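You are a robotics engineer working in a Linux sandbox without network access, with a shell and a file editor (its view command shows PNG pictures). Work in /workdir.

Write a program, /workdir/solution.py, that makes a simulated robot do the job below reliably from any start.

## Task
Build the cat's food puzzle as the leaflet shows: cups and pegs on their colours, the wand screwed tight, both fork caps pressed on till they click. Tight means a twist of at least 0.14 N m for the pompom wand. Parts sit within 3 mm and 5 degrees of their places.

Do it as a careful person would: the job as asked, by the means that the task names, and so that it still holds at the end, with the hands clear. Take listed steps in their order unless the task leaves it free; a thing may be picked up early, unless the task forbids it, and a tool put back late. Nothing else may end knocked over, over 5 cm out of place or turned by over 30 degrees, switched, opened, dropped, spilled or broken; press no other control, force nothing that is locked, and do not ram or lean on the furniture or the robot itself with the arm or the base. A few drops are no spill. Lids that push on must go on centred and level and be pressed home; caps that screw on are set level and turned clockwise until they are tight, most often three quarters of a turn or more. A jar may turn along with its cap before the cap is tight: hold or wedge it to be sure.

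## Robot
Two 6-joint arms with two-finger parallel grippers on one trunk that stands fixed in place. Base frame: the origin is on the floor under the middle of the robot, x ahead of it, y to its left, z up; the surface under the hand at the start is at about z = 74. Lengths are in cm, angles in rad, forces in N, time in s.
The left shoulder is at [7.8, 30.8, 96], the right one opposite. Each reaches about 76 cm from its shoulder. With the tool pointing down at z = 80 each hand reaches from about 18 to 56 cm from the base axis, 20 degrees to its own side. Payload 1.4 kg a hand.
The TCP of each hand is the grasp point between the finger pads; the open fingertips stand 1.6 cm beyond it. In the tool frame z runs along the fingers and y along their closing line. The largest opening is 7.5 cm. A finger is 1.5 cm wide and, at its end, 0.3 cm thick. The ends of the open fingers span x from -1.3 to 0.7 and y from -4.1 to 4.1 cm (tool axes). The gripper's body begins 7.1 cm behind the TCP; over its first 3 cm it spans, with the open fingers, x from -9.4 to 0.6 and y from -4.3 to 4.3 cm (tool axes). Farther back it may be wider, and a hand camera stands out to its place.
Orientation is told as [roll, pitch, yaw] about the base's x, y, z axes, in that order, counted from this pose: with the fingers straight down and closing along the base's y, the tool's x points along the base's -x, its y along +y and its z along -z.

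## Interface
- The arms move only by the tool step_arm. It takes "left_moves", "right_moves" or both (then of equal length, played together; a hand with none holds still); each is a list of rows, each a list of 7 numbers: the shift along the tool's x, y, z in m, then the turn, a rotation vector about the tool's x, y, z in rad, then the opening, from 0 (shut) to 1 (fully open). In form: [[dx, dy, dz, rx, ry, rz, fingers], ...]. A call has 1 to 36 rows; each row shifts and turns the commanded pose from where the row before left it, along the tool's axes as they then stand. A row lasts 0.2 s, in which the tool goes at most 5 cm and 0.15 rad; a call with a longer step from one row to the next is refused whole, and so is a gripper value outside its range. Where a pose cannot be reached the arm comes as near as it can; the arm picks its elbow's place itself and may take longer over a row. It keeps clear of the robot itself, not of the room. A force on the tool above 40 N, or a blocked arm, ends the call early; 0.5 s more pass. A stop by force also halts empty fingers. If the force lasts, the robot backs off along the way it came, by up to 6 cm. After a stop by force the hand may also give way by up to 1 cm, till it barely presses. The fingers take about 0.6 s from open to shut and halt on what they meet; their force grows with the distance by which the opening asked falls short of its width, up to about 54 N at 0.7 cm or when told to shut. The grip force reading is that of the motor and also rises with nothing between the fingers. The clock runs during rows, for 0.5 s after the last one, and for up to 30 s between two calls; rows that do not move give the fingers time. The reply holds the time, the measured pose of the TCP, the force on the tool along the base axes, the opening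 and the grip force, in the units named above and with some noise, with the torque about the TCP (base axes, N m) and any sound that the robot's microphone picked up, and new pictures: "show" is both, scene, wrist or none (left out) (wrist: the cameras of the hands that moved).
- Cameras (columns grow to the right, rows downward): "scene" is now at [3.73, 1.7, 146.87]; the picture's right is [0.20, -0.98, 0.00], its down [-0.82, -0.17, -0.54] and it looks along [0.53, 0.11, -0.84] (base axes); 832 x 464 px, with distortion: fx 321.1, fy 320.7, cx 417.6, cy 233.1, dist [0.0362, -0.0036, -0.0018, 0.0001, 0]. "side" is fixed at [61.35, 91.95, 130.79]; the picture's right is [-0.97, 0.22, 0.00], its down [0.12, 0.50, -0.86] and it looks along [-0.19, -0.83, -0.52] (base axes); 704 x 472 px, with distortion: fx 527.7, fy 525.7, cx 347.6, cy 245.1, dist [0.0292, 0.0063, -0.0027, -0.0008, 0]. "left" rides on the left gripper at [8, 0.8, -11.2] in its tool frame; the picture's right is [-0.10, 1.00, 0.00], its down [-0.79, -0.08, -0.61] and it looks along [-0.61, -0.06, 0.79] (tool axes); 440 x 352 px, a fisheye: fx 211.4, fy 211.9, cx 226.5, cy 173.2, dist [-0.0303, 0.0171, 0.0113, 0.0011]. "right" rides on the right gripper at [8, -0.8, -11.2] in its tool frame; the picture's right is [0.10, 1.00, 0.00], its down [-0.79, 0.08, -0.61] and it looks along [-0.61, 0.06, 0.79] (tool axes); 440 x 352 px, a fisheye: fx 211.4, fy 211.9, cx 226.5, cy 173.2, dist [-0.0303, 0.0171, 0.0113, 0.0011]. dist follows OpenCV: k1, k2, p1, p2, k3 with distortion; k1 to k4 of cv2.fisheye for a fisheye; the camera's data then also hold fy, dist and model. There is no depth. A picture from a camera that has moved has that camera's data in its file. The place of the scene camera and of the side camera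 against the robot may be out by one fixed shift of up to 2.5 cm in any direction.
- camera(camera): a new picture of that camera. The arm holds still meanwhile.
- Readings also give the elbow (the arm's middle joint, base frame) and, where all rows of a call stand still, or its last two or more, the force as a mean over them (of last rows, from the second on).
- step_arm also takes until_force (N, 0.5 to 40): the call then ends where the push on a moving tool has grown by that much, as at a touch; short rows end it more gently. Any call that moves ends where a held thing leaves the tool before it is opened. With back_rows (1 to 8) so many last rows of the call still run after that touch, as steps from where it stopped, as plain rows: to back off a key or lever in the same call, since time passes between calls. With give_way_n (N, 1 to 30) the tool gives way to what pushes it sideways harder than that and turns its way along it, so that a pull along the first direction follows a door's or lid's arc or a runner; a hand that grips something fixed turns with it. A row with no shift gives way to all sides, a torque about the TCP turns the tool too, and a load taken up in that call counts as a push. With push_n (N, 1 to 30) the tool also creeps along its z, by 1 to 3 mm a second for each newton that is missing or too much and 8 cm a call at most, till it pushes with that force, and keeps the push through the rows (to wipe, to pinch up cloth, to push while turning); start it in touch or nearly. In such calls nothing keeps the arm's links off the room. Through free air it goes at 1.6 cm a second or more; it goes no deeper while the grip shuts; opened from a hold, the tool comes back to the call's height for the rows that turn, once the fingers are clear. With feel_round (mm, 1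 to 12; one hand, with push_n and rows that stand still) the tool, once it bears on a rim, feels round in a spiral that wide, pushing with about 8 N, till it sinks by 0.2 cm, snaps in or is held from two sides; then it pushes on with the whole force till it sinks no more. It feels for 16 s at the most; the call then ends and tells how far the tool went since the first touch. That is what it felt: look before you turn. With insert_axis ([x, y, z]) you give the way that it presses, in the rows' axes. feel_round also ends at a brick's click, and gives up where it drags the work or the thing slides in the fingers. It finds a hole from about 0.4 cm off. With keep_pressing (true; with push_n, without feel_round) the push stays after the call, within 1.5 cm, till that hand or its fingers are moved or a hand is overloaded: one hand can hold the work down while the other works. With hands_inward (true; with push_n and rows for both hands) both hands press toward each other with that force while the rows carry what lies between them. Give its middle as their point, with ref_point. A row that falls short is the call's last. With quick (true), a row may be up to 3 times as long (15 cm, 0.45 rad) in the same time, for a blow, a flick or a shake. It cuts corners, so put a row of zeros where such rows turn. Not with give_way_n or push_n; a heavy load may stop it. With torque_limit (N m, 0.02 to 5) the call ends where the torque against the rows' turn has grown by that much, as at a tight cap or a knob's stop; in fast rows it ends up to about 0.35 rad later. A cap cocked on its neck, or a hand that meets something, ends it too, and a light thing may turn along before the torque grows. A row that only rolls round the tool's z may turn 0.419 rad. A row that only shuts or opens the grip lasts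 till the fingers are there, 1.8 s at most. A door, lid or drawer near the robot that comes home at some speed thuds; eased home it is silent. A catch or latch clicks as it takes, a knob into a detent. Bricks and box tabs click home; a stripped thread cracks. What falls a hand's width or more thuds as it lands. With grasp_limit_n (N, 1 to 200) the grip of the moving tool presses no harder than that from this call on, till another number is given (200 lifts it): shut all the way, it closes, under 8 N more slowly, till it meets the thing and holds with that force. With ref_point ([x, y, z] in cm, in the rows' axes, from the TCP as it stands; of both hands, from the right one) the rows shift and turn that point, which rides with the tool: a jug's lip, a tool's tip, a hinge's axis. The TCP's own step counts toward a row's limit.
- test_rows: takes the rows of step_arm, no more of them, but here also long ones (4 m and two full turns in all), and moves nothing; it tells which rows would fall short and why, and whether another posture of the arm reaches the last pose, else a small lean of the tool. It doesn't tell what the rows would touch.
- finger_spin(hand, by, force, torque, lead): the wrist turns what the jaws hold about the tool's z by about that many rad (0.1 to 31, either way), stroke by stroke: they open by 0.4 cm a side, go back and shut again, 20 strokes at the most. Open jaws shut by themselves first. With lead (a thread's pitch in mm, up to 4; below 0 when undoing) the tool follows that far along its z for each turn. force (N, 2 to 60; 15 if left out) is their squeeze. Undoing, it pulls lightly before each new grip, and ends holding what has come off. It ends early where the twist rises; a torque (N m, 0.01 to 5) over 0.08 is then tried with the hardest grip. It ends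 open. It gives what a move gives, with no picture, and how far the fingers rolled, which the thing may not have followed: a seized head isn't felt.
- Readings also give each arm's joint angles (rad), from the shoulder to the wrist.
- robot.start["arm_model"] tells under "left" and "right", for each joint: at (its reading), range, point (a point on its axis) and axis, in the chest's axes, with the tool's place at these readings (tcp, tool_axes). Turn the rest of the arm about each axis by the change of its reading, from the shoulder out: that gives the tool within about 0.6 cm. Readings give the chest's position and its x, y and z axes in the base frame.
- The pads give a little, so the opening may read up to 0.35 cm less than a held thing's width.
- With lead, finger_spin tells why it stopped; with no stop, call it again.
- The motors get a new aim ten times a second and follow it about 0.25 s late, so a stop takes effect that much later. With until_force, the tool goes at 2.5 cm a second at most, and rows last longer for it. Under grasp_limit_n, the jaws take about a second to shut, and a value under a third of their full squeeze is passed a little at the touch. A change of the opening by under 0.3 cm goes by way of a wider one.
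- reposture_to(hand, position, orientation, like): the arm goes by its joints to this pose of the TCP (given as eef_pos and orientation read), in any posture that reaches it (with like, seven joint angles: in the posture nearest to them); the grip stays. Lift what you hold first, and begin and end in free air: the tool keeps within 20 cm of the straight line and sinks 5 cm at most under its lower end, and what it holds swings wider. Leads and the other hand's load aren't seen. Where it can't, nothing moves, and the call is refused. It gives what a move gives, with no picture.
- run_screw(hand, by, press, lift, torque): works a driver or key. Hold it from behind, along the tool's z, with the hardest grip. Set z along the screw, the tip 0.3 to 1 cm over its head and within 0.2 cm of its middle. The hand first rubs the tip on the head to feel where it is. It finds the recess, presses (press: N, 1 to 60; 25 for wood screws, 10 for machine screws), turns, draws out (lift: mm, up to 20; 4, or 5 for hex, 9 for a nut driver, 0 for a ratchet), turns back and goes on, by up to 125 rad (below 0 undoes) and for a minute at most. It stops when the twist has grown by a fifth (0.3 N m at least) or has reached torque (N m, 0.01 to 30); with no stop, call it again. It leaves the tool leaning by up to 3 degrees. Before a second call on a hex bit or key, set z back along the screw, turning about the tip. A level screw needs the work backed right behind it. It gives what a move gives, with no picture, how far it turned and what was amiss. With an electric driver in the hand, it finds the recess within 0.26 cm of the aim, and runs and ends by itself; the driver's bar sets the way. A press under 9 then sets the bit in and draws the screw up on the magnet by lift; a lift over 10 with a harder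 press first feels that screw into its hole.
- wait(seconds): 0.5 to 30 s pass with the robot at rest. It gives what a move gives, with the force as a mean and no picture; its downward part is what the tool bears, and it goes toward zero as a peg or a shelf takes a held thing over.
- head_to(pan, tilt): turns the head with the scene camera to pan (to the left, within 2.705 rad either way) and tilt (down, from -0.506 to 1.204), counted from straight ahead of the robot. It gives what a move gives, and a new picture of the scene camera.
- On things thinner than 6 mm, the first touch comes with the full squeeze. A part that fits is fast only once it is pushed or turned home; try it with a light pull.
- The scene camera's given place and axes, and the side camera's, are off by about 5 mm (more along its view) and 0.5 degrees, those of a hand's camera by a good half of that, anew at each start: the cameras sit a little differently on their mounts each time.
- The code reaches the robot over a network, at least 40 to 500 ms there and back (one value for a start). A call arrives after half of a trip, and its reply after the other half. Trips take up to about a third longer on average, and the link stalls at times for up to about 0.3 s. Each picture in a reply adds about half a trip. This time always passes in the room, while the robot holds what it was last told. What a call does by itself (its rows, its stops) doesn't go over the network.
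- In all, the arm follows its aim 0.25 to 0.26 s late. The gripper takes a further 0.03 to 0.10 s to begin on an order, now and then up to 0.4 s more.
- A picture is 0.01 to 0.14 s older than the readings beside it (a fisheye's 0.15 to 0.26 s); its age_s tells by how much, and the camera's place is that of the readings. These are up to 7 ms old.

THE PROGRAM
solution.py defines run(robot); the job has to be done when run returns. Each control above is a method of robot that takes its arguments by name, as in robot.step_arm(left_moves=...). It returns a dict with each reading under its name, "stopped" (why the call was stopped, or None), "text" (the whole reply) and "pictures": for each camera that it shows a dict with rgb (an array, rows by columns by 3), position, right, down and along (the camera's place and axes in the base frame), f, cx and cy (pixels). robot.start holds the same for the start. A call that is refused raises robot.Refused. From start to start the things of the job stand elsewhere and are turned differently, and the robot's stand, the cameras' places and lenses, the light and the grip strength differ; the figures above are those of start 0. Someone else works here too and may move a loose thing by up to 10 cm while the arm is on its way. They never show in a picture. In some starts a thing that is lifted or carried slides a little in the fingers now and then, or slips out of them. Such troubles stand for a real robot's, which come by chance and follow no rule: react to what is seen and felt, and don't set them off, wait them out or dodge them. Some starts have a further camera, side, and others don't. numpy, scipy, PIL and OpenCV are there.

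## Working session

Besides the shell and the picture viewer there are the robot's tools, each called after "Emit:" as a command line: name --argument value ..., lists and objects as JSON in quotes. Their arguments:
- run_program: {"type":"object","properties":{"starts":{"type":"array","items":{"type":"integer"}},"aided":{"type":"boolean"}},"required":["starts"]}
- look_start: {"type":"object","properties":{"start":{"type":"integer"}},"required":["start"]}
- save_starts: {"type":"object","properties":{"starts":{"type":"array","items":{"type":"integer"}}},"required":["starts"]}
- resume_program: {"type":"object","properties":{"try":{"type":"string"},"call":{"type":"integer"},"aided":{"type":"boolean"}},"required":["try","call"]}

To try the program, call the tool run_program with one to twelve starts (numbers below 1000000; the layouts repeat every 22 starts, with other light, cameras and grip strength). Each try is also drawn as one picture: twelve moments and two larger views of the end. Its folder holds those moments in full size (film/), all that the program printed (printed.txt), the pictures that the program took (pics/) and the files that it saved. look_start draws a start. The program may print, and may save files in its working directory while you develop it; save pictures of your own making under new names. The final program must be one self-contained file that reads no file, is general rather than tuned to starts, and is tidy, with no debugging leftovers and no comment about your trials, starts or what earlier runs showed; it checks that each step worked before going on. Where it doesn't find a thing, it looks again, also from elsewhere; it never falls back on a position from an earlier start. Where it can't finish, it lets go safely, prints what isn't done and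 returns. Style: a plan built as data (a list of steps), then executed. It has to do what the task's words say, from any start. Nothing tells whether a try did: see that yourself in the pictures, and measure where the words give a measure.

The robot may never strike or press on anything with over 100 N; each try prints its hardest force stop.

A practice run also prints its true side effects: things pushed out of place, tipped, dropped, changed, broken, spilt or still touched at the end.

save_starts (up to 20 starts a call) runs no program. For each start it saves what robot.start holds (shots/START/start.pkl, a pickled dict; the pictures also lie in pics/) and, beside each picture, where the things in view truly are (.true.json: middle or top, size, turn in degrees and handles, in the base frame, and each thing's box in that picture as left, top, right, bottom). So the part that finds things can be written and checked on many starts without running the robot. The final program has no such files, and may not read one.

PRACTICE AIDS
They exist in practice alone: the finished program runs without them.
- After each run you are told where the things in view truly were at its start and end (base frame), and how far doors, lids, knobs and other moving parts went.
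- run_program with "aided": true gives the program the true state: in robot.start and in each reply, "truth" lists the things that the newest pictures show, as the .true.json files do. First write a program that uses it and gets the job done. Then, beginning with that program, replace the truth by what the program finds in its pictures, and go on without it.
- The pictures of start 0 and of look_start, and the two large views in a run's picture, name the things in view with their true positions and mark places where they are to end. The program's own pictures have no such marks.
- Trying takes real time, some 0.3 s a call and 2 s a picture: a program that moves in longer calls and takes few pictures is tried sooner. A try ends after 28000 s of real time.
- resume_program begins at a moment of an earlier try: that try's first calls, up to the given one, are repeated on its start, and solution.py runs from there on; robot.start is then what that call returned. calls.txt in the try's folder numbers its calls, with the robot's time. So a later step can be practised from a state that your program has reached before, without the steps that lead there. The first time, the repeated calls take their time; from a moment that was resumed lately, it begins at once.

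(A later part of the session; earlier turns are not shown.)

```bash
cd /workdir && cat src/i_skills.py
```

```text
# ----------------------------------------------------------------------------- taking and putting


def headroom(part, tool):
    """How far the hand must rise from a grasp for the fingertips to be well above the part."""
    return max(2.0, apply(part.T, part.shape.corners)[:, 2].max() - tool[2, 3] + 1.7) + 1.0


def spot(world, view, part):
    """Finds a part anew in a picture from just above it."""
    was = part.T
    if part.carrier is not None:
        spread = level_freedom(0.05, 0.001 if part.kind in ROUND else 0.005)
    else:
        spread = level_freedom(0.7, 0.001 if part.kind in ROUND and upright(was) else 0.12)
    score, T = best_pose(view, part, view.things, [was], spread, 300)
    if score < (0.35 if part.carrier is None else 0.15):
        score, T = find_on_table(view, part, view.things, True, was[:3, 3], 13)
        if score < SURE:
            world.lose(part, was)
            raise Trouble(f"the {part.kind} is not where it was")
        part.put(T)
        raise Changed(f"the {part.kind} lies elsewhere")
    part.put(T, part.carrier)
    moved = between(was, T)
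    if norm(moved[3:]) > 1.0 or norm(moved[:3]) > 12 * DEG:
        raise Changed(f"the {part.kind} lies a little otherwise")


def gripped(tool, T, across):
    """The pose that a part takes as the fingers shut on it: its direction across comes into their line, its middle between them."""
    tcp, closing, d = tool[:3, 3], tool[:3, 1], T[:3, :3] @ across
    pivot = tcp - d * ((tcp - T[:3, 3]) @ d)
    return shifted(turned(T, aligning(d, closing), pivot), closing * ((tcp - pivot) @ closing))


def reach_down(arm, T):
    """Lowers the open fingers round something."""
    arm.settle(raised(T, arm.where()[2, 3] - T[2, 3]), 0.15)
    if arm.move(nudged(arm.target(), between(arm.where(), T)), pace=0.6, until_force=11):
        arm.rise(3)
        raise Trouble("the fingers met something on their way down")
    arm.settle(T, 0.12)


def pick(cell, part, leg):
    arm, grasp = cell.arms[leg.side], leg.grasp
    G = leg.turn @ grasp.G
    arm.travel(raised(part.T @ G, headroom(part, part.T @ G)), opening=grasp.width + grasp.play, look=True)
    views = [arm.look(part.carrier, search=True)]
    spot(cell.world, views[0], part)
    cell.shunned.append((arm.side, grasp))
    reach_down(arm, part.T @ G)
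    views.append(arm.look())
    loose = 1.0 if part.carrier is None else 0.25
    fit(views, part, views[1].things, np.diag([0, 0, 0.002 if part.kind in ROUND and upright(part.T) else 0.03, 0.25, 0.25, 0.12])[:, 2:] * loose)
    part.put(part.T, part.carrier)
    arm.settle(part.T @ G, 0.2)
    tool = arm.where()
    arm.move(opening=0, still=1, grasp_limit_n=SQUEEZE.get(part.kind, FULL_SQUEEZE))
    if not max(0.3, grasp.width - 0.85) < arm.width < grasp.width + 0.5:
        arm.move(opening=grasp.width + grasp.play, still=2)
        arm.rise(headroom(part, tool))
        cell.world.lose(part, part.T)
        raise Trouble(f"the fingers did not shut on the {part.kind}")
    tool = arm.where()
    arm.held = part
    arm.grip = arm.taken = inv(tool) @ gripped(tool, part.T @ leg.turn, grasp.across) @ inv(leg.turn)
    part.put(arm.load())
    if arm.rise(3.2, pace=0.7):
        raise Trouble(f"the {part.kind} did not come free")
    cell.shunned.pop()


def hover(arm, seat, entry):
    """Brings the held part to where it enters its seat, by sight. The grip is measured higher up, clear of the seat's edges."""
    planned = arm.grip
    arm.travel(raised(entry(), 3.0) @ inv(planned), look=True)
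    if arm.look_at_load(arm.look(seat.carrier, search=True)):
        arm.taken = arm.grip
    slide = between(planned, arm.grip)
    if norm(slide[3:]) > 0.6 or norm(slide[:3]) > 5 * DEG:
        raise Changed(f"the {arm.held.kind} slid in the fingers")
    miss = arm.settle(entry(), 0.15)
    if seat.carrier is not None and miss < 0.6:
        arm.look(seat.carrier)
        miss = arm.settle(entry(), 0.06)
    if miss > 0.5:
        raise Trouble(f"the {arm.held.kind} can't be brought over its place")


def off_seat(arm, seat, turn):
    """By a new picture: how high over its seat the held part is, how far aside, and by what angle it leans."""
    arm.look_at_load(arm.look(seat.carrier))
    miss = between(seat.T @ turn, arm.load())
    return miss[5], norm(miss[3:5]), norm(miss[:2])


def let_go(world, arm, seat, turn):
    """Opens the fingers, withdraws them and looks whether the part has stayed."""
    part = arm.held
    arm.ease()
    arm.move(opening=arm.width + LET_GO + 0.1, still=2)
    T = seat.T @ turn
    if seat.carrier is None:
        T = shifted(T, (arm.load() - T)[:3, 3] * (1, 1, 0))
    arm.held = None
    part.put(T, seat.carrier)
    arm.rise(headroom(part, arm.where()), look=True)
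    view = arm.look(seat.carrier)
    if not still_there(view, part):
        world.lose(part, T)
        raise Trouble(f"the {part.kind} did not stay in its place")


def still_there(view, part):
    """Whether a picture shows a part in its place. One of wood hardly shows against the board."""
    if len(outline(view, part, view.things).points) < 15:
        return True
    spread = np.diag([0.02, 0.02, 0.02, 0.1, 0.1, 0.1])
    return best_pose(view, part, view.things, [part.T], spread, 200)[0] > (0.08 if part.colour == "fork" else 0.2)


def press_home(arm, home, force):
    """Presses the held part straight down, wherever it stands and turned like home, until it sinks no more."""
    for _ in range(5):
        was = arm.load()
        T = pose(home[:3, :3], was[:3, 3] - 0.3 * UP)
        arm.bear((T, -force * UP, T[:3, 3]))
        if (was - arm.load())[2, 3] < 0.15 and arm.force[2] > 0.5 * force:
            break


def set_down(arm, seat, turn):
    """Puts the held part on the table."""
    hover(arm, seat, lambda: seat.entry(turn))
    press_home(arm, seat.T @ turn, 2.0)


def sink_straight(arm, seat, turn):
    """Lowers the held part straight into its seat; returns whether it seems to have gone in."""
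    hover(arm, seat, lambda: seat.entry(turn))
    T = raised(seat.T @ turn, max(seat.depth - 0.75, 0.1))
    arm.bear((T, np.zeros(3), T[:3, 3]))
    return (arm.load() - T)[2, 3] < 0.35


def hook_in(arm, seat, turn, hook):
    """Dips a corner of the held part into its seat, draws it snug against the wall there and levels the part."""
    def stage(M, draw, down):
        return seat.T @ M @ turn, seat.T[:3, :3] @ (draw * hook.pull - down * UP), apply(seat.T @ M, hook.corner)

    def at_corner(lean, deeper):
        return hook.at(apply(inv(seat.T) @ arm.load() @ inv(turn), hook.corner) + deeper * (hook.pull - UP), lean)

    hover(arm, seat, lambda: seat.T @ hook.poses(seat.depth)[0] @ turn)
    landed = hook.at(hook.corner - hook.short + (seat.depth - 0.05) * UP)
    arm.bear(stage(landed, 0, 0), stage(raised(landed, -0.1), 0, 2.5))
    arm.bear(stage(hook.poses(seat.depth)[1], 1.8, 2.5))
    for _ in range(3):
        was = arm.load()
        arm.bear(stage(at_corner(1, 0.1), 2.0, 2.5))
        if norm((was - arm.load())[:3, 3]) < 0.12:
            break
    arm.bear(stage(at_corner(0, 0.1), 1.5, 3.0))


def fit_hooks(arm, seat, turn, hooks):
    """Those of the hooks that arm and hand have room for, the roomiest first."""
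    things, options = arm.obstacles(), []
    for hook in hooks:
        tools = [seat.T @ M @ turn @ inv(arm.grip) for M in hook.poses(seat.depth)]
        spare = min(arm.room(T) for T in tools + [raised(tools[0], 3)])
        gap = clearance(np.vstack([arm.balls(T, loaded=False) for T in tools]), things, 1.0)
        if spare > 0.1 and gap > 0.05:
            options.append((min(spare, 2) / 2 + gap, hook))
    return [hook for _, hook in sorted(options, key=lambda entry: -entry[0])]


def hooks_for(arm, seat, turn):
    """The hooks for the held part. A round one is drawn along the camera's view, in which its place is least sure."""
    kind, ahead = arm.held.kind, unit((turn @ inv(arm.grip) @ arm.camera)[:2, 2])
    if kind not in FEET:
        return []
    directions = [ahead, -ahead] if kind in ROUND else list(itertools.product((1, -1), repeat=2))
    for lean in (1.0, 0.5, 0.0):
        hooks = fit_hooks(arm, seat, turn, [Hook.of(kind, direction, lean) for direction in directions])
        if hooks:
            return hooks
    return []


def press_in(arm, seat, turn, proud=0.0):
    """Puts the held part into its seat and presses it home, or to proud above that. If it won't go straight, it is hooked in."""
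    kind = arm.held.kind
    for attempt in range(5):
        hooks = hooks_for(arm, seat, turn) if attempt else []
        if hooks:
            hook_in(arm, seat, turn, hooks[(attempt - 1) % len(hooks)])
        if hooks or sink_straight(arm, seat, turn):
            press_home(arm, seat.T @ turn, 6.0 if kind in FEET else 2.5)
            high, aside, lean = off_seat(arm, seat, turn)
            if -0.5 < high - proud < 0.25 and aside < 0.6 and lean < 7 * DEG:
                return
        arm.ease()
        arm.rise(seat.depth + 1.5, pace=0.6)
    raise Trouble(f"the {kind} does not go into its place")


# ----------------------------------------------------------------------------- the wand

TIGHT = 0.2
POMPOM = 11.5
NUT_RESTS = 0.3
WAND_WAY = (at(0, 0, 1.1), at(0, 0, 0, -25 * DEG), at(0, 0, 0, 25 * DEG))


def strokes(arm, foot, tools):
    """The longest clockwise swing round the wand that the arm has room for, given poses of the tool on the pompom."""
    things = [t for t in arm.obstacles() if t.kind != "wand"]
    swings = []
    for tool in tools:
        ends = []
        for sense in (1, -1):
            way = [turned(tool, sense * a * DEG * UP, foot) for a in range(0, 71, 5)]
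            ends.append(list(itertools.takewhile(lambda T: arm.room(T) > 0.7 and clearance(arm.balls(T, False, 1.7), things) > 0.7, way)))
        swings.append(ends[0][:0:-1] + [tool] + ends[1][1:] if ends[0] or len(tools) == 1 else [])
    return max(swings, key=len)


def screw_on(arm, seat, turn):
    """Sets the wand's nut on the stud and turns it stroke by stroke until the twist is high enough."""
    press_in(arm, seat, turn, NUT_RESTS)
    wand, foot, tool = arm.held, seat.T[:3, 3], arm.where()
    arm.ease()
    tool = shifted(tool, (foot - apply(arm.load(), (0, 0, POMPOM))) * (1, 1, 0))
    stroke = strokes(arm, foot, [tool])
    stroke = stroke[next(i for i, T in enumerate(stroke) if T is tool):]
    yaw = math.atan2(*(foot - arm_base(arm.side))[1::-1])
    full = strokes(arm, foot, [pose(tool_axes(yaw, t * DEG), foot + (POMPOM + 0.25) * UP) for t in (20, 30, 10, 38, 45, 52)])
    if len(full) < 5:
        full = strokes(arm, foot, [tool])
    idle = []
    for _ in range(60):
        stopped = arm.move(*stroke, still=2, torque_limit=TIGHT)
        twist = arm.torque[2] - (np.median(idle) if idle else 0.0)
        if not stopped and twist < 0.1:
            idle.append(arm.torque[2])
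        elif tighten(arm, foot, arm.torque[2] - twist):
            arm.grip = arm.taken = inv(arm.where()) @ seat.T @ turn
            return
        arm.ease()
        arm.move(opening=4.4, still=1)
        arm.held = None
        wand.put(seat.T @ turn, seat.carrier)
        nearest = min(range(len(full)), key=lambda i: norm(between(arm.target(), full[i])[:3]))
        stroke = full
        if arm.move(*full[nearest::-1]):
            raise Trouble("the hand was stopped at the wand")
        arm.settle(full[0], 0.15)
        arm.move(opening=0, still=1, grasp_limit_n=SQUEEZE["wand"])
        if arm.width < 2.0:
            arm.move(opening=4.4, still=1)
            arm.rise(4)
            arm.world.lose(wand, wand.T)
            raise Trouble("the wand did not stay on its stud")
        arm.held = wand
        arm.grip = arm.taken = inv(arm.where()) @ wand.T
    raise Trouble("the wand does not get tight")


def tighten(arm, foot, idle):
    """Turns on by small steps, at last with the hardest grip. Returns whether the twist stayed high."""
    twists = []
    for k in range(16):
        arm.move(turned(arm.target(), -2 * DEG * UP, foot), still=3, grasp_limit_n=SQUEEZE["wand"] if k < 8 else FULL_SQUEEZE)
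        twists.append(arm.torque[2] - idle)
        if k >= 1 and (min(twists[-2:]) > TIGHT or twists[-1] > 1.5 * TIGHT):
            return True
        if k >= 5 and max(twists[-3:]) < 0.07:
            break
    return False


# ----------------------------------------------------------------------------- the caps

CAP_SINKS = 0.8


def cap_hooks(outward):
    """A cap dips on the side away from the drum."""
    return [Hook.of("cap", (outward, end)) for end in (-1, 1)]


def clip_on(arm, seat, turn):
    """Hooks the cap over the fork, brings both upright and presses until it clicks."""
    for attempt in range(4):
        hooks = fit_hooks(arm, seat, turn, cap_hooks(np.sign(seat.via[0][0, 3])))
        if not hooks:
            break
        arm.heard = ""
        hook_in(arm, seat, turn, hooks[attempt % len(hooks)])
        amends = np.zeros(6)
        for force in (4, 8, 12, 14, 15, 15, 17, 19):
            home = seat.T @ turn
            T = nudged(raised(home, (arm.load() - home)[2, 3] - 0.1), amends)
            arm.bear((T, -force * UP, T[:3, 3]), pace=0.7, look=force > 12)
            if force > 12:
                arm.look(seat.carrier)
            if "snap" in arm.heard or "click" in arm.heard:
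                return
            miss = between(arm.load(), home)
            if force > 12 and miss[5] < -0.45:
                break
            amends += 0.7 * np.clip(miss, -np.repeat((4 * DEG, 0.5), 3), np.repeat((4 * DEG, 0.5), 3)) * (1, 1, 1, 1, 1, 0)
        arm.ease()
        arm.rise(2.5, pace=0.6)
    raise Trouble("the cap does not click on")


# ----------------------------------------------------------------------------- the board


def drag_board(cell, side, pinch, way):
    """Pinches the board's wall at a cup well and draws the board along a way."""
    world, arm = cell.world, cell.arms[side]
    arm.travel(raised(world.board.T @ pinch, 3.5), opening=3.6, look=True)
    arm.look(world.board, search=True)
    reach_down(arm, world.board.T @ pinch)
    arm.move(opening=0, still=1, grasp_limit_n=FULL_SQUEEZE)
    tools, done, pull = [T @ pinch for T in way], 0, 7.0
    for _ in range(24):
        here = arm.where()[:3, 3]
        done = min(range(len(tools)), key=lambda i: norm(tools[i][:3, 3] - here))
        left = (tools[-1][:3, 3] - here) * (1, 1, 0)
        if norm(left) < 0.5 or pull > 22 or not 1.3 < arm.width < 2.4:
            break
        step = left * min(1.0, 1.5 / norm(left))
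        T = pose(tools[min(done + 1, len(tools) - 1)][:3, :3], np.r_[(here + step)[:2], tools[0][2, 3]])
        if arm.move(arm.aim_to_push(T, pull * unit(left) + 1.5 * UP, T[:3, 3]), pace=0.7):
            break
        pull += 2.0 * np.clip(0.8 - (arm.where()[:3, 3] - here) @ step / (step @ step), -0.5, 1)
    arm.ease()
    arm.move(opening=3.6, still=2)
    world.loosen(world.board, 0.7, 0.08, shifted(way[done], (arm.where() - tools[done])[:3, 3] * (1, 1, 0)))
    arm.rise(5)
    cell.close_view(world.board.middle, world.board)
```

```bash
cd /workdir && cat src/j_main.py src/f_plan.py
```

```text
# ----------------------------------------------------------------------------- the plan


@dataclass(eq=False)
class Place:
    """Where a part belongs on the board, how deep it goes in there, and the ways it may come in."""
    kind: str
    local: np.ndarray
    depth: float
    ways: tuple = ((),)
    colour: str = None

    def seats(self, board):
        return [Seat(self.local, board, self.depth, via=way) for way in self.ways]

    def takes(self, part):
        return part.kind == self.kind and self.colour in (None, part.colour)


@dataclass
class Step:
    """One step of the leaflet, with the skill that fastens its parts and the steps that it builds on."""
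    name: str
    fasten: object
    places: list
    needs: tuple = ()


PLAN = [
    Step("wand", screw_on, [Place("wand", at(*STUD, BOARD_TOP), 0.7, [WAND_WAY])]),
    Step("forks", press_in, [Place("fork", at(*p, SUNK), 1.2) for p in FORK_SLOTS[::-1]]),
    Step("drum", press_in, [Place("drum", at(*np.mean(FORK_SLOTS, 0), SUNK + 5.95), 1.9)], ("forks",)),
    Step("caps", clip_on, [Place("cap", at(*p, SUNK + 7.4 - CAP_SINKS), CAP_SINKS, [hook.poses(CAP_SINKS) for hook in cap_hooks(outward)])
                           for p, outward in zip(FORK_SLOTS, (-1, 1))], ("drum",)),
    Step("pegs", press_in, [Place(kind, at(*p, SUNK), 1.2)
                            for kind, colour in (("short peg", "green"), ("tall peg", "orange")) for p in PEG_HOLES[colour]]),
    Step("fences", press_in, [Place("fence", at(*p, SUNK), 1.2) for p in FENCE_SLOTS]),
    Step("cups", press_in, [Place("cup", at(*p, SUNK), 1.2, colour=colour) for colour, p in CUP_WELLS.items()]),
    Step("lids", press_in, [Place("lid", at(*p, SUNK + 2.3), 0.7) for p in CUP_WELLS.values()], ("cups",)),
]


def open_places(world, step):
    return [place for place in step.places if all(part.fitted is not place for part in world.parts)]


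def bring_board_near(cell):
    """Draws the empty board to where the arms can work on it, if it doesn't lie there."""
    world = cell.world
    jobs = [(place.kind, place.seats(world.board)) for step in PLAN for place in step.places
            if place.kind in ("wand", "fork", "drum", "cap", "fence")]
    for _ in range(3):
        drag = best_drag(world, jobs)
        if drag is None:
            break
        try:
            drag_board(cell, *drag)
        except Trouble as trouble:
            recover(cell, trouble)


def cramped_first(world, places):
    """The places in the order to fill them: first those that would be hard to get at once the others are filled."""
    def cramp(place):
        others = [Thing(p.kind, SHAPES[p.kind], "wood", world.board.T @ p.local) for p in places if p is not place]
        grasps, things = GRASPS[place.kind], [t for t in world.obstacles() if t.carrier is not None or t not in world.parts] + others
        return min(Choice(world, side, place.kind, seat, grasps, things).best([g.cost for g in grasps])[0]
                   for side in SIDE for seat in place.seats(world.board))

    return sorted(places, key=lambda place: -max(2.0, cramp(place))) if len(places) > 1 else places


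def next_carry(cell, places):
    """Chooses a place, a part for it and the first leg of its way there."""
    world, options = cell.world, [(np.inf, None, None, None)]
    for place in cramped_first(world, places):
        pairs = [(part, seat) for part in world.parts if place.takes(part) and not part.fitted and part.T is not None
                 for seat in place.seats(world.board)]
        for carries in ((1,), (1, 2, 3)):
            for part, seat in pairs:
                cost, legs = route(world, part, seat, cell.shunned, carries)
                if legs:
                    options.append((cost, place, part, legs[0]))
            if min(cost for cost, *_ in options) < (3.0 if len(carries) == 1 else 9.0):
                return min(options, key=lambda entry: entry[0])[1:]
    return min(options, key=lambda entry: entry[0])[1:]


def destination(world, arm, wishes):
    """The seat, and the part's turn in it, for the part as it sits in the fingers: from the first list of seats that has a fit one."""
    part, grasp = arm.held, Grasp(inv(arm.grip), arm.width, LET_GO)
    for seats in wishes:
        options = [(np.inf, None, None)]
        for seat in seats():
            choice = Choice(world, arm.side, part.kind, seat, [grasp], world.obstacles(without=[part]))
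            cost, _, s = choice.best()
            options.append((cost + seat.cost, seat, inv(seat.T) @ choice.variants[s]))
        cost, seat, turn = min(options, key=lambda entry: entry[0])
        if np.isfinite(cost):
            return seat, turn
    raise Trouble(f"there is nowhere to put the {part.kind}")


def put_away(world, arm, wishes=()):
    seat, turn = destination(world, arm, [*wishes, lambda: resting_places(world, arm.held)])
    (set_down if seat.carrier is None else press_in)(arm, seat, turn)
    let_go(world, arm, seat, turn)


def recover(cell, trouble, wanted=()):
    """Draws the hands back and takes stock."""
    print("trouble:", trouble)
    if not isinstance(trouble, Changed):
        try:
            for arm in cell.arms.values():
                if clearance(arm.balls(arm.tool()), arm.obstacles()) < 1.0:
                    arm.rise(4)
            cell.review(wanted)
        except Trouble as more:
            print("trouble:", more)


def empty_hands(cell):
    """Puts down whatever a hand still holds."""
    for attempt in range(4):
        arm = cell.loaded_arm()
        try:
            if arm is not None:
                put_away(cell.world, arm, [lambda: [seat for seat in resting_places(cell.world, arm.held) if attempt < 2 or not seat.depth]])
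        except Trouble as trouble:
            recover(cell, trouble)


def carry_out(cell, step):
    """Brings the step's parts to their places, one carry after the other."""
    world, place, leg, mishaps = cell.world, None, None, 0
    empty_hands(cell)
    for _ in range(12 * len(step.places)):
        arm, places = cell.loaded_arm(), open_places(world, step)
        if not places or mishaps > 5 or arm is not None and leg is None:
            break
        try:
            if arm is None:
                place, part, leg = next_carry(cell, places)
                if leg is None:
                    mishaps += 2
                    raise Trouble(f"no way to get at a part for the {step.name}")
                pick(cell, part, leg)
            elif leg.seat.local is not place.local:
                put_away(world, arm, [lambda: [leg.seat]])
            else:
                part = arm.held
                seat, turn = destination(world, arm, [lambda: place.seats(world.board), lambda: resting_places(world, part)])
                if seat.local is not place.local:
                    leg.seat = seat
                    continue
                step.fasten(arm, seat, turn)
                let_go(world, arm, seat, turn)
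                part.fitted, mishaps, cell.shunned = place, 0, []
        except Trouble as trouble:
            mishaps += 1
            recover(cell, trouble, {place.kind for place in places})
    empty_hands(cell)


def build(cell):
    for step in PLAN:
        if not any(open_places(cell.world, other) for other in PLAN if other.name in step.needs):
            carry_out(cell, step)


def run(robot):
    cell = Cell(robot)
    try:
        cell.survey()
        bring_board_near(cell)
        build(cell)
        cell.park()
    except (Trouble, robot.Refused) as trouble:
        print("giving up:", trouble)
    missing = [step.name for step in PLAN if open_places(cell.world, step)]
    print("not done: " + ", ".join(missing) if missing else "the puzzle is built")
# ----------------------------------------------------------------------------- grasps and routes

TIP, OPEN, LET_GO = 1.6, 7.5, 0.9
SLENDER = ("wand", "fork", "fence", "short peg", "tall peg")


@functools.cache
def hand_balls(side, width):
    """The hand as balls (x, y, z, radius) in the tool's frame."""
    balls = []
    for z in np.arange(TIP - 0.1, -5.3, -0.5):
        thick = np.interp(-z, (-1.6, 0.5, 2.5, 4.4, 5.3), (0.3, 0.6, 1.3, 2.1, 2.9))
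        back = np.interp(-z, (-1.6, 0.5, 2.5, 4.4, 5.3), (-0.6, -2.2, -3.8, -6.2, -7.4))
        r = min(0.3, thick / 4)
        balls += [(x, s * (width / 2 + y), z, r) for x in np.linspace(back + r, 0.65 - r, round(1.8 - 1.3 * back))
                  for y in (r, thick - r) for s in (-1, 1)]
    for z, half in ((-5.8, max(4.3, width / 2 + 3)), (-6.7, max(4.3, width / 2 + 3)), (-7.8, 4.3), (-9.4, 4.3)):
        balls += [(x, y, z, 0.5) for x in np.linspace(-8.9, 0.15, 11) for y in np.linspace(0.5 - half, half - 0.5, 10)
                  if z > -6 or abs(y) > half - 0.6 or abs(x + 4.4) > 4.4]
    balls += [(-4.4, 0, z, 3.5) for z in (-11, -13.5, -16, -19)] + [(x, 0, -19.5, 4.0) for x in (-7.5, -10)]
    balls += [(x, 0.1 * x * SIDE[side], -12.5, 1.1) for x in (0, 1.7, 3.4, 5.1, 6.5)]
    camera = pose(ry(-0.66), (8.8, 0.8 * SIDE[side], -12.2))
    balls += [(*apply(camera, corner), 0.75) for corner in itertools.product((-0.7, 0.7), repeat=3)]
    return np.array(balls, float)


def placed(balls, T):
    return np.c_[apply(T, balls[:, :3]), balls[:, 3]]


def arm_balls(side, T):
    _, elbow, wrist = forward(side, joints(side, T)[0])
    return np.array([(*(wrist + (elbow - wrist) * t), 4.5) for t in (0, 0.15, 0.3, 0.5)])


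def clearance(balls, things, most=2.5):
    """The least gap between the balls and the things or the table."""
    gap = min(most, (balls[:, 2] - balls[:, 3]).min() - TABLE)
    low, high = (balls[:, :3] - balls[:, 3:]).min(0), (balls[:, :3] + balls[:, 3:]).max(0)
    for thing in things:
        middle, within = thing.middle, thing.shape.radius + most
        if norm(middle - np.clip(middle, low, high)) < within:
            near = balls[np.linalg.norm(balls[:, :3] - middle, axis=1) - balls[:, 3] < within]
            if len(near):
                gap = min(gap, (thing.shape.distance(apply(inv(thing.T), near[:, :3])) - near[:, 3]).min())
    return gap


@dataclass(eq=False)
class Grasp:
    """The tool's pose in a part's frame, the width that it holds, how much wider it opens, and what speaks against it.

    across is the part's direction that the shutting fingers bring into line with theirs."""
    G: np.ndarray
    width: float
    play: float
    cost: float = 0.0
    across: np.ndarray = None


def grasps_for(kind):
    def fan(yaw, point, width, play, cost=0.0, tilts=(-30, -15, 0, 10, 20, 30, 37, 44, 50, 55, 60), back=0.5, spin=0, skew=0):
        """Grasps round one closing line. The point lies between the pads, by back nearer to their ends than the TCP."""
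        across = rx(np.clip(spin, -30, 30) * DEG) @ tool_axes(yaw * DEG)[:, 1]
        return [Grasp(pose(rx(spin * DEG) @ tool_axes((yaw + skew) * DEG, t * DEG), point) @ at(0, 0, -back), width, play, cost, across)
                for t in tilts]

    def at_tips(point, width, play, tilts=(44, 50, 54, 57, 60, 63)):
        return fan(0, point, width, play, 1.2, tilts, 1.1)

    def when_lying(z, width, tilts=(45, 52, 60, 70, 80, 90, 105, 120)):
        """The fingertips end just short of the table."""
        outs = [(s * t, s * (TIP * math.sin(t * DEG) + 0.6 * abs(math.cos(t * DEG)) - 0.6)) for t in tilts for s in (-1, 1)]
        return [g for t, out in outs for g in fan(0, (-out, 0, z), width, 1.2, 0.5, (t,), 0)]

    if kind == "wand":
        return fan(0, (0, 0, 11.5), 2.7, 1.8, tilts=(0, 10, 20, 30, 37, 44, 50, 55, 60), back=0.1)
    if kind == "fork":
        return fan(90, (0, 0, 4.7), 1.0, 1.6, 0.2) + fan(0, (0, 0, 5.4), 3.6, 1.4) + fan(0, (0, 0, 6.6), 3.6, 1.2, 0.6)
    if kind == "fence":
        return [g for y in (0, -2.2, 2.2) for g in fan(90, (0, y, 2.9), 0.6, 1.4, 0.3 * abs(y))]
    if kind == "cup":
        return fan(0, (0, 0, 2.7), 4.1, 1.2)
    if kind == "lid":
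        return fan(0, (0, 0, 2.5), 1.45, 1.6) + at_tips((0, 0, 2.7), 1.45, 1.6)
    if kind == "cap":
        askew = [g for skew in (-25, 0, 25) for g in fan(90, (0, -1.1, 1.1), 1.6, 2.4, 2.0, (44, 50, 54), 1.0, skew=skew)]
        return fan(0, (0, 0, 1.7), 4.2, 1.2) + fan(90, (0, 0, 1.4), 1.6, 1.4, 0.3) + askew
    if kind == "drum":
        tilts = (-15, 0, 15, 30, 40, 48, 55)
        level = [g for x in (0, -2.6) for g in fan(0, (x, 0, 0), 4.9, 1.6, 0.3 * abs(x), tilts)]
        return level + [g for x in (0, -2.6) for spin in (-37, -30, 30, 37)
                        for g in fan(0, (x, 0, 0), 4.5, 1.2, 0.3 * abs(x) + 0.1 * abs(spin) - 2.5, tilts, 1.3, spin)]
    z = 3.3 if kind == "short peg" else 5.2
    return fan(0, (0, 0, z), 1.6, 1.4, back=0.2) + at_tips((0, 0, z + 0.5), 1.6, 1.6) + when_lying(z, 1.6)


GRASPS = {kind: grasps_for(kind) for kind in RESTS}


@dataclass(eq=False)
class Seat:
    """A place for a part: its pose on the carrier (none: in the room) and how far it sinks on its way in.

    via holds the shifts and turns, in the seat's own frame, that the part goes through besides; it comes in at the first."""
    local: np.ndarray
    carrier: Thing = None
    depth: float = 0.0
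    cost: float = 0.0
    via: tuple = ()

    @property
    def T(self):
        return self.local if self.carrier is None else self.carrier.T @ self.local

    def entry(self, turn):
        return self.T @ self.via[0] @ turn if self.via else raised(self.T @ turn, self.depth + 0.35)


FEET = {"fork": (0.5, 1.8), "fence": (0.3, 4.2), "cap": (0.56, 1.87), "cup": 2.05, "lid": 1.75, "short peg": 0.46, "tall peg": 0.46}


@dataclass
class Hook:
    """A way into a seat with one corner of the part's foot ahead, in the seat's frame.

    The part is tilted for that corner to be lowest, lands short of the seat's wall and is drawn along pull."""
    corner: np.ndarray
    tilt: np.ndarray
    pull: np.ndarray
    short: np.ndarray

    @staticmethod
    def of(kind, direction, lean=1.0):
        half, d = np.r_[np.broadcast_to(FEET[kind], 2), 1], np.r_[direction, 0.0]
        pull = -d if kind == "cap" else d
        return Hook(half * d, np.cross(UP, lean * np.minimum(0.22 / half, 11 * DEG) * d), pull, np.minimum(0.7 * half, 0.4) * pull)

    def at(self, corner, lean=1.0):
        """The part's pose with its corner at a point."""
        return shifted(turned(np.eye(4), lean * self.tilt, self.corner), corner - self.corner)

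    def poses(self, depth):
        """The poses before it lands and after it has been drawn."""
        return self.at(self.corner - self.short + (depth + 0.3) * UP), self.at(self.corner + 0.1 * self.pull + (depth - 0.25) * UP)


def symmetries(kind, T):
    """The turns that leave a part at this pose as good as it is."""
    if kind in ROUND:
        return np.array([at(0, 0, 0, k * 10 * DEG) for k in range(36)])
    spins = range(-70, 71, 7) if kind == "drum" and T[2, 3] > TABLE + 6 else (0,)
    return np.array([pose(rz(yaw) @ rx(spin * DEG)) for yaw in (0, math.pi) for spin in spins])


class Choice:
    """The ways in which one hand can hold a part at one seat with given grasps. Obstacles are looked at only on demand."""

    def __init__(self, world, side, kind, seat, grasps, things):
        self.side, self.kind, self.grasps, self.things = side, kind, grasps, things
        self.offsets, self.play = world.errors(side)[:6], LET_GO if seat.depth else OPEN
        self.variants = seat.T @ symmetries(kind, seat.T)
        self.tools = self.variants[None] @ np.array([g.G for g in grasps])[:, None]
        self.via = [seat.T @ M @ inv(seat.T) for M in seat.via]
        self.strain = self.strains(np.eye(4))
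        self.hindrance = np.full(self.strain.shape, np.nan)

    def strains(self, move):
        """How awkward each way is for the arm if the seat is first moved like this."""
        tools = move @ self.tools
        spare = np.min([room(self.side, move @ M @ self.tools, self.offsets) for M in [np.eye(4), at(0, 0, 4.5)] + self.via], 0)
        lean, slant = np.arccos(np.clip(-tools[..., 2, 2], -1, 1)), abs(tools[..., 2, 1])
        askew = joints(self.side, tools)[0][..., 4:] - (math.pi / 2, 0)
        strain = 4 * np.exp(-np.maximum(spare, 0) / 1.2) + 0.6 * lean**2 + 0.1 * np.sum(askew**2, -1) + slant
        return np.where((spare > 0.2) & (slant < (0.9 if self.kind == "drum" else 0.2)), strain, np.inf)

    def bounds(self):
        return (self.strain + np.nan_to_num(self.hindrance, posinf=np.inf)).min(1)

    def best(self, extra=0.0, strain=None):
        """The least cost, given an extra cost for each grasp, with the indices of its grasp and its variant."""
        strain = (self.strain if strain is None else strain) + np.reshape(extra, (-1, 1))
        while True:
            costs = strain + np.nan_to_num(self.hindrance, posinf=np.inf)
            g, s = np.unravel_index(costs.argmin(), costs.shape)
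            if np.isinf(costs[g, s]) or not np.isnan(self.hindrance[g, s]):
                return costs[g, s], g, s
            grasp, tool = self.grasps[g], self.tools[g, s]
            hand = placed(hand_balls(self.side, round(grasp.width + min(grasp.play, self.play), 1)), tool)
            shut = placed(hand_balls(self.side, round(grasp.width, 1)), tool)
            if np.isfinite(self.strain[g, s]):
                hand = np.vstack([hand, arm_balls(self.side, tool)])
            swept = [hand + (0, 0, h, 0) for h in (0, 1.5, 3.5, 6)] + [placed(shut, M) for M in self.via]
            gap = clearance(np.vstack(swept), self.things, 1.2)
            self.hindrance[g, s] = 3 * math.exp(-gap / 0.3) if gap > 0.08 else np.inf

    def variant(self, g):
        return self.variants[self.best(np.where(np.arange(len(self.grasps)) == g, 0, np.inf))[2]]


def resting_places(world, part, on_board=True):
    """Where a part can be put down on its way: free holes and slots, and free parts of the table."""
    others = world.things(without=[part])
    seats = [Seat(T, world.holder, HOLDER_TOP - T[2, 3], 1.0) for T in HOLDER_PLACES.get(part.kind.replace("short", "tall"), ())]
    if "peg" in part.kind and on_board:
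        seats += [Seat(at(*p, SUNK), world.board, 1.2, 1.0) for holes in PEG_HOLES.values() for p in holes]
    if part.kind == "fork" and on_board:
        seats += [Seat(at(*p, SUNK), world.board, 1.2, 1.0) for p in FORK_SLOTS]
    seats = [s for s in seats if all(norm(t.T[:3, 3] - s.T[:3, 3]) > 1.5 for t in world.parts if t.T is not None)]
    spots = np.array([(x, y, TABLE + 1) for x in range(27, 62, 3) for y in range(-42, 52, 3)], float)
    gaps = np.min([t.shape.distance(apply(inv(t.T), spots)) for t in others], 0) - min(part.shape.radius, 5.5)
    rests = RESTS[part.kind] if "peg" in part.kind and not upright(part.T) else RESTS[part.kind][:1]
    taken = []
    for i in np.argsort(abs(spots[:, 1]) - 5 * np.minimum(gaps, 4)):
        if gaps[i] > 1.5 and all(norm(spots[i] - p) > 8 for p in taken) and len(taken) < 16:
            taken.append(spots[i])
            for rest in rests:
                topples = upright(rest) and part.kind in SLENDER
                yaws = (0,) if part.kind in ROUND and upright(rest) else range(0, 180 if upright(rest) else 360, 30)
                seats += [Seat(at(*spots[i, :2], 0, yaw * DEG) @ rest, cost=1.0 + 3 * topples + 3 / gaps[i]) for yaw in yaws]
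    return seats


@dataclass
class Leg:
    """One carry: the hand, its grasp, the turn of the part's frame that the grasp refers to, and where the part goes."""
    side: str
    grasp: Grasp
    turn: np.ndarray
    seat: Seat


def route(world, part, goal, shunned=(), carries=(1, 2, 3), on_board=True):
    """The cheapest way to bring a part to its seat in so many carries: its cost and its legs."""
    grasps, things = GRASPS[part.kind], world.obstacles(without=[part])
    seats, choices = [Seat(part.T), goal], []
    penalty = np.array([[g.cost + 2 * shunned.count((side, g)) for g in grasps] for side in SIDE]).ravel()
    best = (np.inf, [])
    for count in carries:
        if best[0] < 3.0 * count - 1:
            break
        if count > 1 and len(seats) == 2:
            seats += resting_places(world, part, on_board)
        choices += [[Choice(world, side, part.kind, seat, grasps, things) for side in SIDE] for seat in seats[len(choices):]]
        table = np.array([np.concatenate([c.bounds() for c in pair]) for pair in choices])
        stay = np.array([np.inf, np.inf] + [seat.cost for seat in seats[2:]])
        while True:
            first, last = (table + table[0] + penalty).min(1) + stay, (table + table[1] + penalty).min(1) + stay
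            if count == 1:
                stops = []
            elif count == 2:
                stops = [np.argmin(first + last - np.where(np.isinf(stay), 0, stay))]
            else:
                a, b = np.argsort(first)[:30], np.argsort(last)[:30]
                middle = (table[a, None] + table[b] + penalty).min(2)
                i, j = np.unravel_index((first[a, None] + last[b] + middle).argmin(), middle.shape)
                stops = [a[i], b[j]]
            path, total, legs, before = [0, *stops, 1], stay[stops].sum(), [], table.copy()
            for start, end in zip(path, path[1:]):
                costs = before[start] + before[end] + penalty
                total += costs.min()
                hand, g = divmod(costs.argmin(), len(grasps))
                for node in (end, start):
                    variant = choices[node][hand].variant(g)
                    table[node, costs.argmin()] = choices[node][hand].bounds()[g]
                legs.append(Leg(list(SIDE)[hand], grasps[g], inv(seats[start].T) @ variant, seats[end]))
            if total >= best[0]:
                break
            if np.array_equal(table, before):
                best = (total, legs)
                break
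    return best


# ----------------------------------------------------------------------------- where the board should lie

BOARD_GYRATION = 10.5
PINCHES = [Seat(at(u, -9.6, BOARD_TOP + 0.15, math.pi)) for u, _ in CUP_WELLS.values()]
PINCH_GRASPS = [Grasp(pose(tool_axes(0, t * DEG)) @ at(0, 0, -0.5), 1.8, 1.8) for t in (0, 10, 20, 30)]


def dragged(T, point, shift, steps=8):
    """The poses that a sliding board goes through when one of its points is pulled straight by shift."""
    way = [T]
    for _ in range(steps):
        lever, d = way[-1][:3, :3] @ point * (1, 1, 0), np.r_[shift / steps, 0]
        turn = np.cross(lever, d) / (BOARD_GYRATION**2 + lever @ lever)
        way.append(shifted(turned(way[-1], turn, apply(way[-1], point)), d))
    return way


def sweeps_clear(world, way):
    """Whether the board can slide through these poses without meeting anything."""
    board = world.board
    others = [t for t in world.obstacles(without=[board]) if t.carrier is not board]
    corners = np.concatenate([apply(t.T, s.points[::3]) for t in others for s in t.shape.solids])
    corners = corners[corners[:, 2] < TABLE + BOARD_TOP] * (1, 1, 0) + (0, 0, TABLE - 1)
    gaps = [np.max(abs(apply(inv(T), corners)[:, :2]) - (16, 10.5), 1) for T in way]
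    edges = np.concatenate([apply(T, board.shape.corners) for T in way])
    return edges[:, 0].min() > 20 and np.all(np.array(gaps) > np.minimum(gaps[0] - 0.15, np.linspace(0.8, 1.8, len(way))[:, None]))


def best_drag(world, jobs):
    """How to drag the board so that the jobs, each a part's kind with its alternative seats, get easier.

    Returns the hand, the tool's pose in the board's frame and the board's way, or nothing if it had best stay."""
    board, things, rows = world.board, [world.board, TRUNK], []
    for kind, seats in jobs:
        grasps = GRASPS[kind]
        fetch = np.min([[Choice(world, side, kind, Seat(p.T), grasps, [TRUNK]).bounds() for side in SIDE] for p in world.parts if p.kind == kind], 0)
        extra = np.minimum(fetch - fetch.min(), 4.0 if kind in ("fence", "wand") else 1.0) if np.isfinite(fetch.min()) else np.zeros(fetch.shape)
        rows.append([(Choice(world, side, kind, seat, grasps, things), e + [g.cost for g in grasps]) for side, e in zip(SIDE, extra) for seat in seats])
        things = things + [Thing(kind, SHAPES[kind], "wood", seats[0].T)]

    def burden(T):
        move = T @ inv(board.T)
        return sum(min(15, *(choice.best(extra, choice.strains(move))[0] for choice, extra in row)) ** 1.3 for row in rows)

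    options = [(burden(board.T) - 2.5, None)]
    for pinch in PINCHES:
        for length, direction in itertools.product((3, 5, 7.5, 10, 13), circle(1, 12)):
            way = dragged(board.T, pinch.local[:3, 3], length * direction)
            if sweeps_clear(world, way):
                moved = between(board.T, way[-1])
                options.append((burden(way[-1]) + 0.3 * norm(moved[3:]) + 0.05 * abs(moved[2]) / DEG, (pinch, way)))
    for _, drag in sorted(options, key=lambda entry: entry[0]):
        if drag is None:
            break
        pinch, way = drag
        via = [inv(board.T @ pinch.local) @ T @ pinch.local for T in way[2::2]]
        seat, near = Seat(pinch.local, board, via=via), world.obstacles(without=[board])
        choices = [Choice(world, side, "board", seat, PINCH_GRASPS, near) for side in SIDE]
        (cost, g, s), choice = min(((c.best(), c) for c in choices), key=lambda entry: entry[0][0])
        if cost < 3.5:
            return choice.side, inv(board.T) @ choice.tools[g, s], way
```

```bash
cd /workdir && cat src/d_world.py src/e_find.py
```

```text
# ----------------------------------------------------------------------------- what is known


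def sagged(q, errors):
    """True joint angles from read ones: each joint has an offset, and four of them give under the arm's weight."""
    forearm = q[1] + q[2] - math.pi / 2
    hand = math.cos(forearm + q[3]) * math.sin(q[4])
    load = [0, math.sin(q[1]) + 0.8 * math.cos(forearm) + 0.3 * hand, math.cos(forearm) + 0.4 * hand, hand,
            math.sin(forearm + q[3]) * math.cos(q[4]), 0]
    return q + errors[:6] + load * np.r_[0, errors[6:10], 0]


def slopes(function, x):
    """The twists of a pose for a unit change of each of its arguments."""
    here = function(x)
    return np.array([between(here, function(x + 1e-4 * e)) for e in np.eye(len(x))]).T / 1e-4


def level_freedom(shift, turn):
    return np.diag([0, 0, turn, shift, shift, 0.0])[:, 2:5]


@dataclass
class Finding:
    """An estimate, with the camera's pose, and how many points of an outline bear it out, of those that should show."""
    good: int
    shown: int
    x: np.ndarray
    cov: np.ndarray
    camera: np.ndarray

    @property
    def share(self):
        return self.good / max(self.shown, 1)


class World:
    """The things on the table, and one joint estimate of the errors of arms and cameras and of the places of board and holder."""

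    SLOTS = {"left": slice(0, 16), "right": slice(16, 32), "head": slice(32, 38), "board": slice(38, 41), "holder": slice(41, 44)}

    def __init__(self):
        arm = [0.04] * 6 + [0.015] * 4 + [0.004] * 3 + [0.25] * 3
        self.x = np.zeros(44)
        self.cov = np.diag(np.r_[arm, arm, [0.01] * 3, [1.5] * 3, [0.1, 3, 3] * 2] ** 2)
        self.board, self.holder = Thing("board", SHAPES["board"], "wood"), Thing("holder", SHAPES["holder"], "dark")
        self.leaflet = Thing("leaflet", SHAPES["leaflet"], "paper")
        self.parts, self.last_seen = [], {}

    @property
    def bases(self):
        return [t for t in (self.board, self.holder) if t.T is not None]

    def things(self, without=()):
        return [t for t in (self.board, self.holder, self.leaflet, *self.parts) if t.T is not None and t not in without]

    def obstacles(self, without=()):
        """What a hand must keep clear of. A lost part may still be where it was last."""
        return self.things(without) + [ghost for part, ghost in self.last_seen.items() if part.T is None] + [TRUNK]

    def arrange(self):
        for base in self.bases:
            yaw, x, y = self.x[self.SLOTS[base.kind]]
            base.T = at(x, y, TABLE, yaw)
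        for part in self.parts:
            if part.carrier is not None and part.carrier.T is not None:
                part.T = part.carrier.T @ part.local

    def loosen(self, base, shift, turn, T=None):
        """Allows for the board or the holder having moved by about so much, or to about T."""
        slot = self.SLOTS[base.kind]
        self.cov[slot, slot] += np.diag([turn, shift, shift]) ** 2
        if T is not None:
            self.x[slot], base.T = (heading(T), T[0, 3], T[1, 3]), T
            self.arrange()

    def lose(self, part, T):
        """Notes that a part is no longer at the pose T, and has to be looked for."""
        self.last_seen[part], part.fitted = Thing(part.kind, part.shape, part.colour, T, True), None
        part.put(None)

    def errors(self, source, x=None):
        return (self.x if x is None else x)[self.SLOTS[source]]

    def weigh(self, view, camera, wobble, anchors, things, search=False, slack=0.0):
        """What the edges of the anchors in a picture would make of the estimate. The first anchor may have moved by slack.

        camera gives the picture's pose from the estimate, and wobble is the covariance of what a single picture adds to it."""
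        x0, n = self.x.copy(), len(self.x)
        cov = block_diag(self.cov, wobble)
        if slack:
            cov[(self.SLOTS[anchors[0].kind],) * 2] += np.diag([slack / 16, slack, slack]) ** 2
        moves_camera = np.c_[slopes(camera, x0), np.eye(6)]

        def place(z):
            self.x = x0 + z[:n]
            self.arrange()
            view.T = nudged(camera(self.x), z[n:])
            return z

        def moves(thing):
            """The twist of a thing against the camera, about the camera, for a change of each unknown."""
            twists = -moves_camera
            if thing.kind in self.SLOTS:
                twists[2:5, self.SLOTS[thing.kind]] += np.eye(3)
                twists[3:, self.SLOTS[thing.kind].start] += np.cross(UP, view.eye - thing.T[:3, 3])
            return twists

        z = place(np.zeros(n + 6))
        if search:
            line = outline(view, anchors[0], things)
            M = moves(line.thing)
            spread = np.linalg.cholesky(M @ cov @ M.T)
            z = place(cov @ M.T @ np.linalg.solve(spread.T, seek(view, line, view.eye, spread)[0]))
        prior = H = np.linalg.inv(cov)
        for reach in (5, 3, 2):
            lines = [match(view, outline(view, t, things), reach) for t in anchors]
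            for _ in range(3):
                H, g = prior.copy(), prior @ z
                for line in lines:
                    if line.found.sum() > 8:
                        J, w = levers(view, line, view.eye) @ moves(line.thing), trust(view, line, reach)
                        H += J.T @ (J * w[:, None])
                        g += J.T @ (w * line.misses(view))
                z = place(z - np.linalg.solve(H, g))
        finding = Finding(int(lines[0].agreeing(view).sum()), len(lines[0].points), self.x, np.linalg.inv(H)[:n, :n], view.T)
        place(np.zeros(n + 6))
        return finding

    def adopt(self, view, finding):
        """Takes over a finding if its picture bears it out; returns whether it does."""
        if finding.share > 0.35:
            self.x, self.cov, view.T = finding.x, finding.cov, finding.camera
            self.arrange()
        return finding.share > 0.35


# ----------------------------------------------------------------------------- finding things


def resting(kind, R):
    """The pose of a thing that is turned by R and lies on the table, with its middle over the origin."""
    shape = SHAPES[kind]
    return pose(R, np.r_[-(R @ shape.middle)[:2], TABLE - (shape.corners @ R[2]).min()])


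UPRIGHT, LYING = np.eye(3), ry(math.pi / 2)
RESTS = {kind: [resting(kind, R) for R in turns] for kind, turns in {
    "wand": [UPRIGHT], "fork": [UPRIGHT, LYING], "drum": [UPRIGHT], "cap": [UPRIGHT], "short peg": [UPRIGHT, LYING],
    "tall peg": [UPRIGHT, LYING], "fence": [UPRIGHT, LYING], "cup": [UPRIGHT, LYING], "lid": [UPRIGHT]}.items()}
ROUND = ("wand", "short peg", "tall peg", "cup", "lid")
CELL = 0.3
AREA = np.stack(np.meshgrid(np.arange(17, 86, CELL), np.arange(-64, 76, CELL), indexing="ij"), -1)


def upright(T):
    return T[2, 2] > 0.95


def table_map(view, height, things):
    """The picture as seen from above at a height over the table, in tones against the table's own."""
    points = np.dstack([AREA, np.full(AREA.shape[:2], TABLE + height)])
    pixels = view.project(points)
    tones = view.sample(pixels, view.tones, cv2.INTER_LINEAR)
    shown = view.shows(pixels) & ((points - view.eye) @ view.T[:3, 2] > 0)
    bare = (shown & (abs(AREA - (50, 8)) < (26, 52)).all(-1))[::5, ::5]
    bare[bare] = cast(view.eye, unit(points[::5, ::5][bare] - view.eye), things)[1] < 0
    return (tones - np.median(tones[::5, ::5][bare], 0)) * shown[..., None] if bare.any() else tones * 0


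def blobs(view, colour, radius, height, count, things):
    """The places where a patch of this colour and about this radius stands out most."""
    tones, wanted = table_map(view, height, things), tone(np.array(COLOURS[colour])) - tone(np.array(COLOURS["table"]))
    along = tones @ unit(wanted)
    like = np.clip(along / norm(wanted), 0, 1) * np.clip(along / (np.linalg.norm(tones, axis=-1) + 0.02), 0, 1) ** 6
    stands_out = cv2.GaussianBlur(like, (0, 0), 0.6 * radius / CELL) - cv2.GaussianBlur(like, (0, 0), 1.3 * radius / CELL)
    peaks = (stands_out == cv2.dilate(stands_out, np.ones((9, 9)))) & (stands_out > 0.02)
    return AREA[peaks][np.argsort(-stands_out[peaks])][:count]


def best_pose(view, thing, things, guesses, spread, tries=60, keep=3):
    """Tries out guesses of a thing's pose, each within its spread, and fits the likeliest. Returns the best score and pose."""
    probe, rough, fitted = Thing(thing.kind, thing.shape, thing.colour), [], [(0.0, None)]
    things = [t for t in things if t is not thing]
    for guess in guesses:
        probe.T = guess
        weights, score = seek(view, outline(view, probe, things), guess[:3, 3], spread, tries, 3)
        rough.append((score * (1 if upright(guess) else 0.8), nudged(guess, spread @ weights)))
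    for _, probe.T in sorted(rough, key=lambda entry: -entry[0])[:keep]:
        fit([view], probe, things, spread, (3, 2))
        fitted.append((shown_well(view, probe, things) * (1 if upright(probe.T) else 0.92), probe.T))
    return max(fitted, key=lambda entry: entry[0])


def ways_to_lie(kind, place, fallen):
    """The poses in which a part may rest on the table at a place."""
    for rest in RESTS[kind] if fallen or "peg" in kind else RESTS[kind][:1]:
        turns = 1 if kind in ROUND and upright(rest) else 8 if upright(rest) else 16
        for k in range(turns):
            yield at(*place, 0, k * math.pi / 8) @ rest


def find_on_table(view, part, things, fallen=False, near=None, within=14.0):
    """Looks for a part on the table, apart from the other things. Returns the best score and pose."""
    others = [t for t in things if t is not part]
    height = 2.1 if part.kind == "drum" else min(1.1, part.shape.middle[2])
    places = blobs(view, part.colour, min(2.6, 0.7 * part.shape.radius), height, 80, others)
    points = np.c_[places, np.full(len(places), TABLE + height)]
    free = cast(view.eye, unit(points - view.eye), others)[0] > np.linalg.norm(points - view.eye, axis=1) + 0.3
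    for other in others:
        free &= other.shape.distance(apply(inv(other.T), points)) > (1.0 if other.kind == part.kind else 0.2)
    free &= np.hypot(places[:, 0] - 6, abs(places[:, 1]) - 30) < 82
    if near is not None:
        free &= np.linalg.norm(places - near[:2], axis=1) < within
    found = [(0.0, None)]
    for place in places[free][:5]:
        spread = level_freedom(0.22 * part.shape.radius, 0.15)
        found.append(best_pose(view, part, others, ways_to_lie(part.kind, place, fallen), spread, keep=4))
        if found[-1][0] > 0.65:
            break
    return max(found, key=lambda entry: entry[0])


def find_base(view, base, parts):
    """Looks for the board or the holder, with the larger parts that stand on it. Returns the best score and pose."""
    solids = base.shape.solids + [Solid(apply(p.local, p.shape.solids[0].corners), p.colour) for p in parts
                                  if p.carrier is base and p.kind in ("fence", "fork", "drum", "cup")]
    probe, found = Thing(base.kind, Shape(solids, base.shape.patches), base.colour), [(0.0, None)]
    for place in blobs(view, base.colour, 9, 2, 6, []):
        guesses = [at(*place, TABLE, yaw) for yaw in np.arange(0, 2 * math.pi, 12 * DEG)]
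        spread = np.c_[level_freedom(2, 0.07), np.r_[0, 0, 0, 1.5 * unit(guesses[0][:3, 3] - view.eye)]]
        score, T = best_pose(view, probe, [], guesses, spread, 150)
        if T is not None:
            guesses = [at(T[0, 3], T[1, 3], TABLE, heading(T) + k * math.pi / 2) for k in range(4)]
            found += [(score, T), best_pose(view, probe, [], guesses, spread * [1, 2, 2, 1], 2000)]
        if max(score for score, _ in found) > 0.65:
            break
    score, T = max(found, key=lambda entry: entry[0])
    return score, None if T is None else at(T[0, 3], T[1, 3], TABLE, heading(T))


def find_leaflet(view, leaflet, things):
    guesses = [at(x, y, TABLE) for x in range(58, 86, 6) for y in range(-24, 41, 8)]
    return best_pose(view, leaflet, things, guesses, level_freedom(3, 0.1), 150)
```

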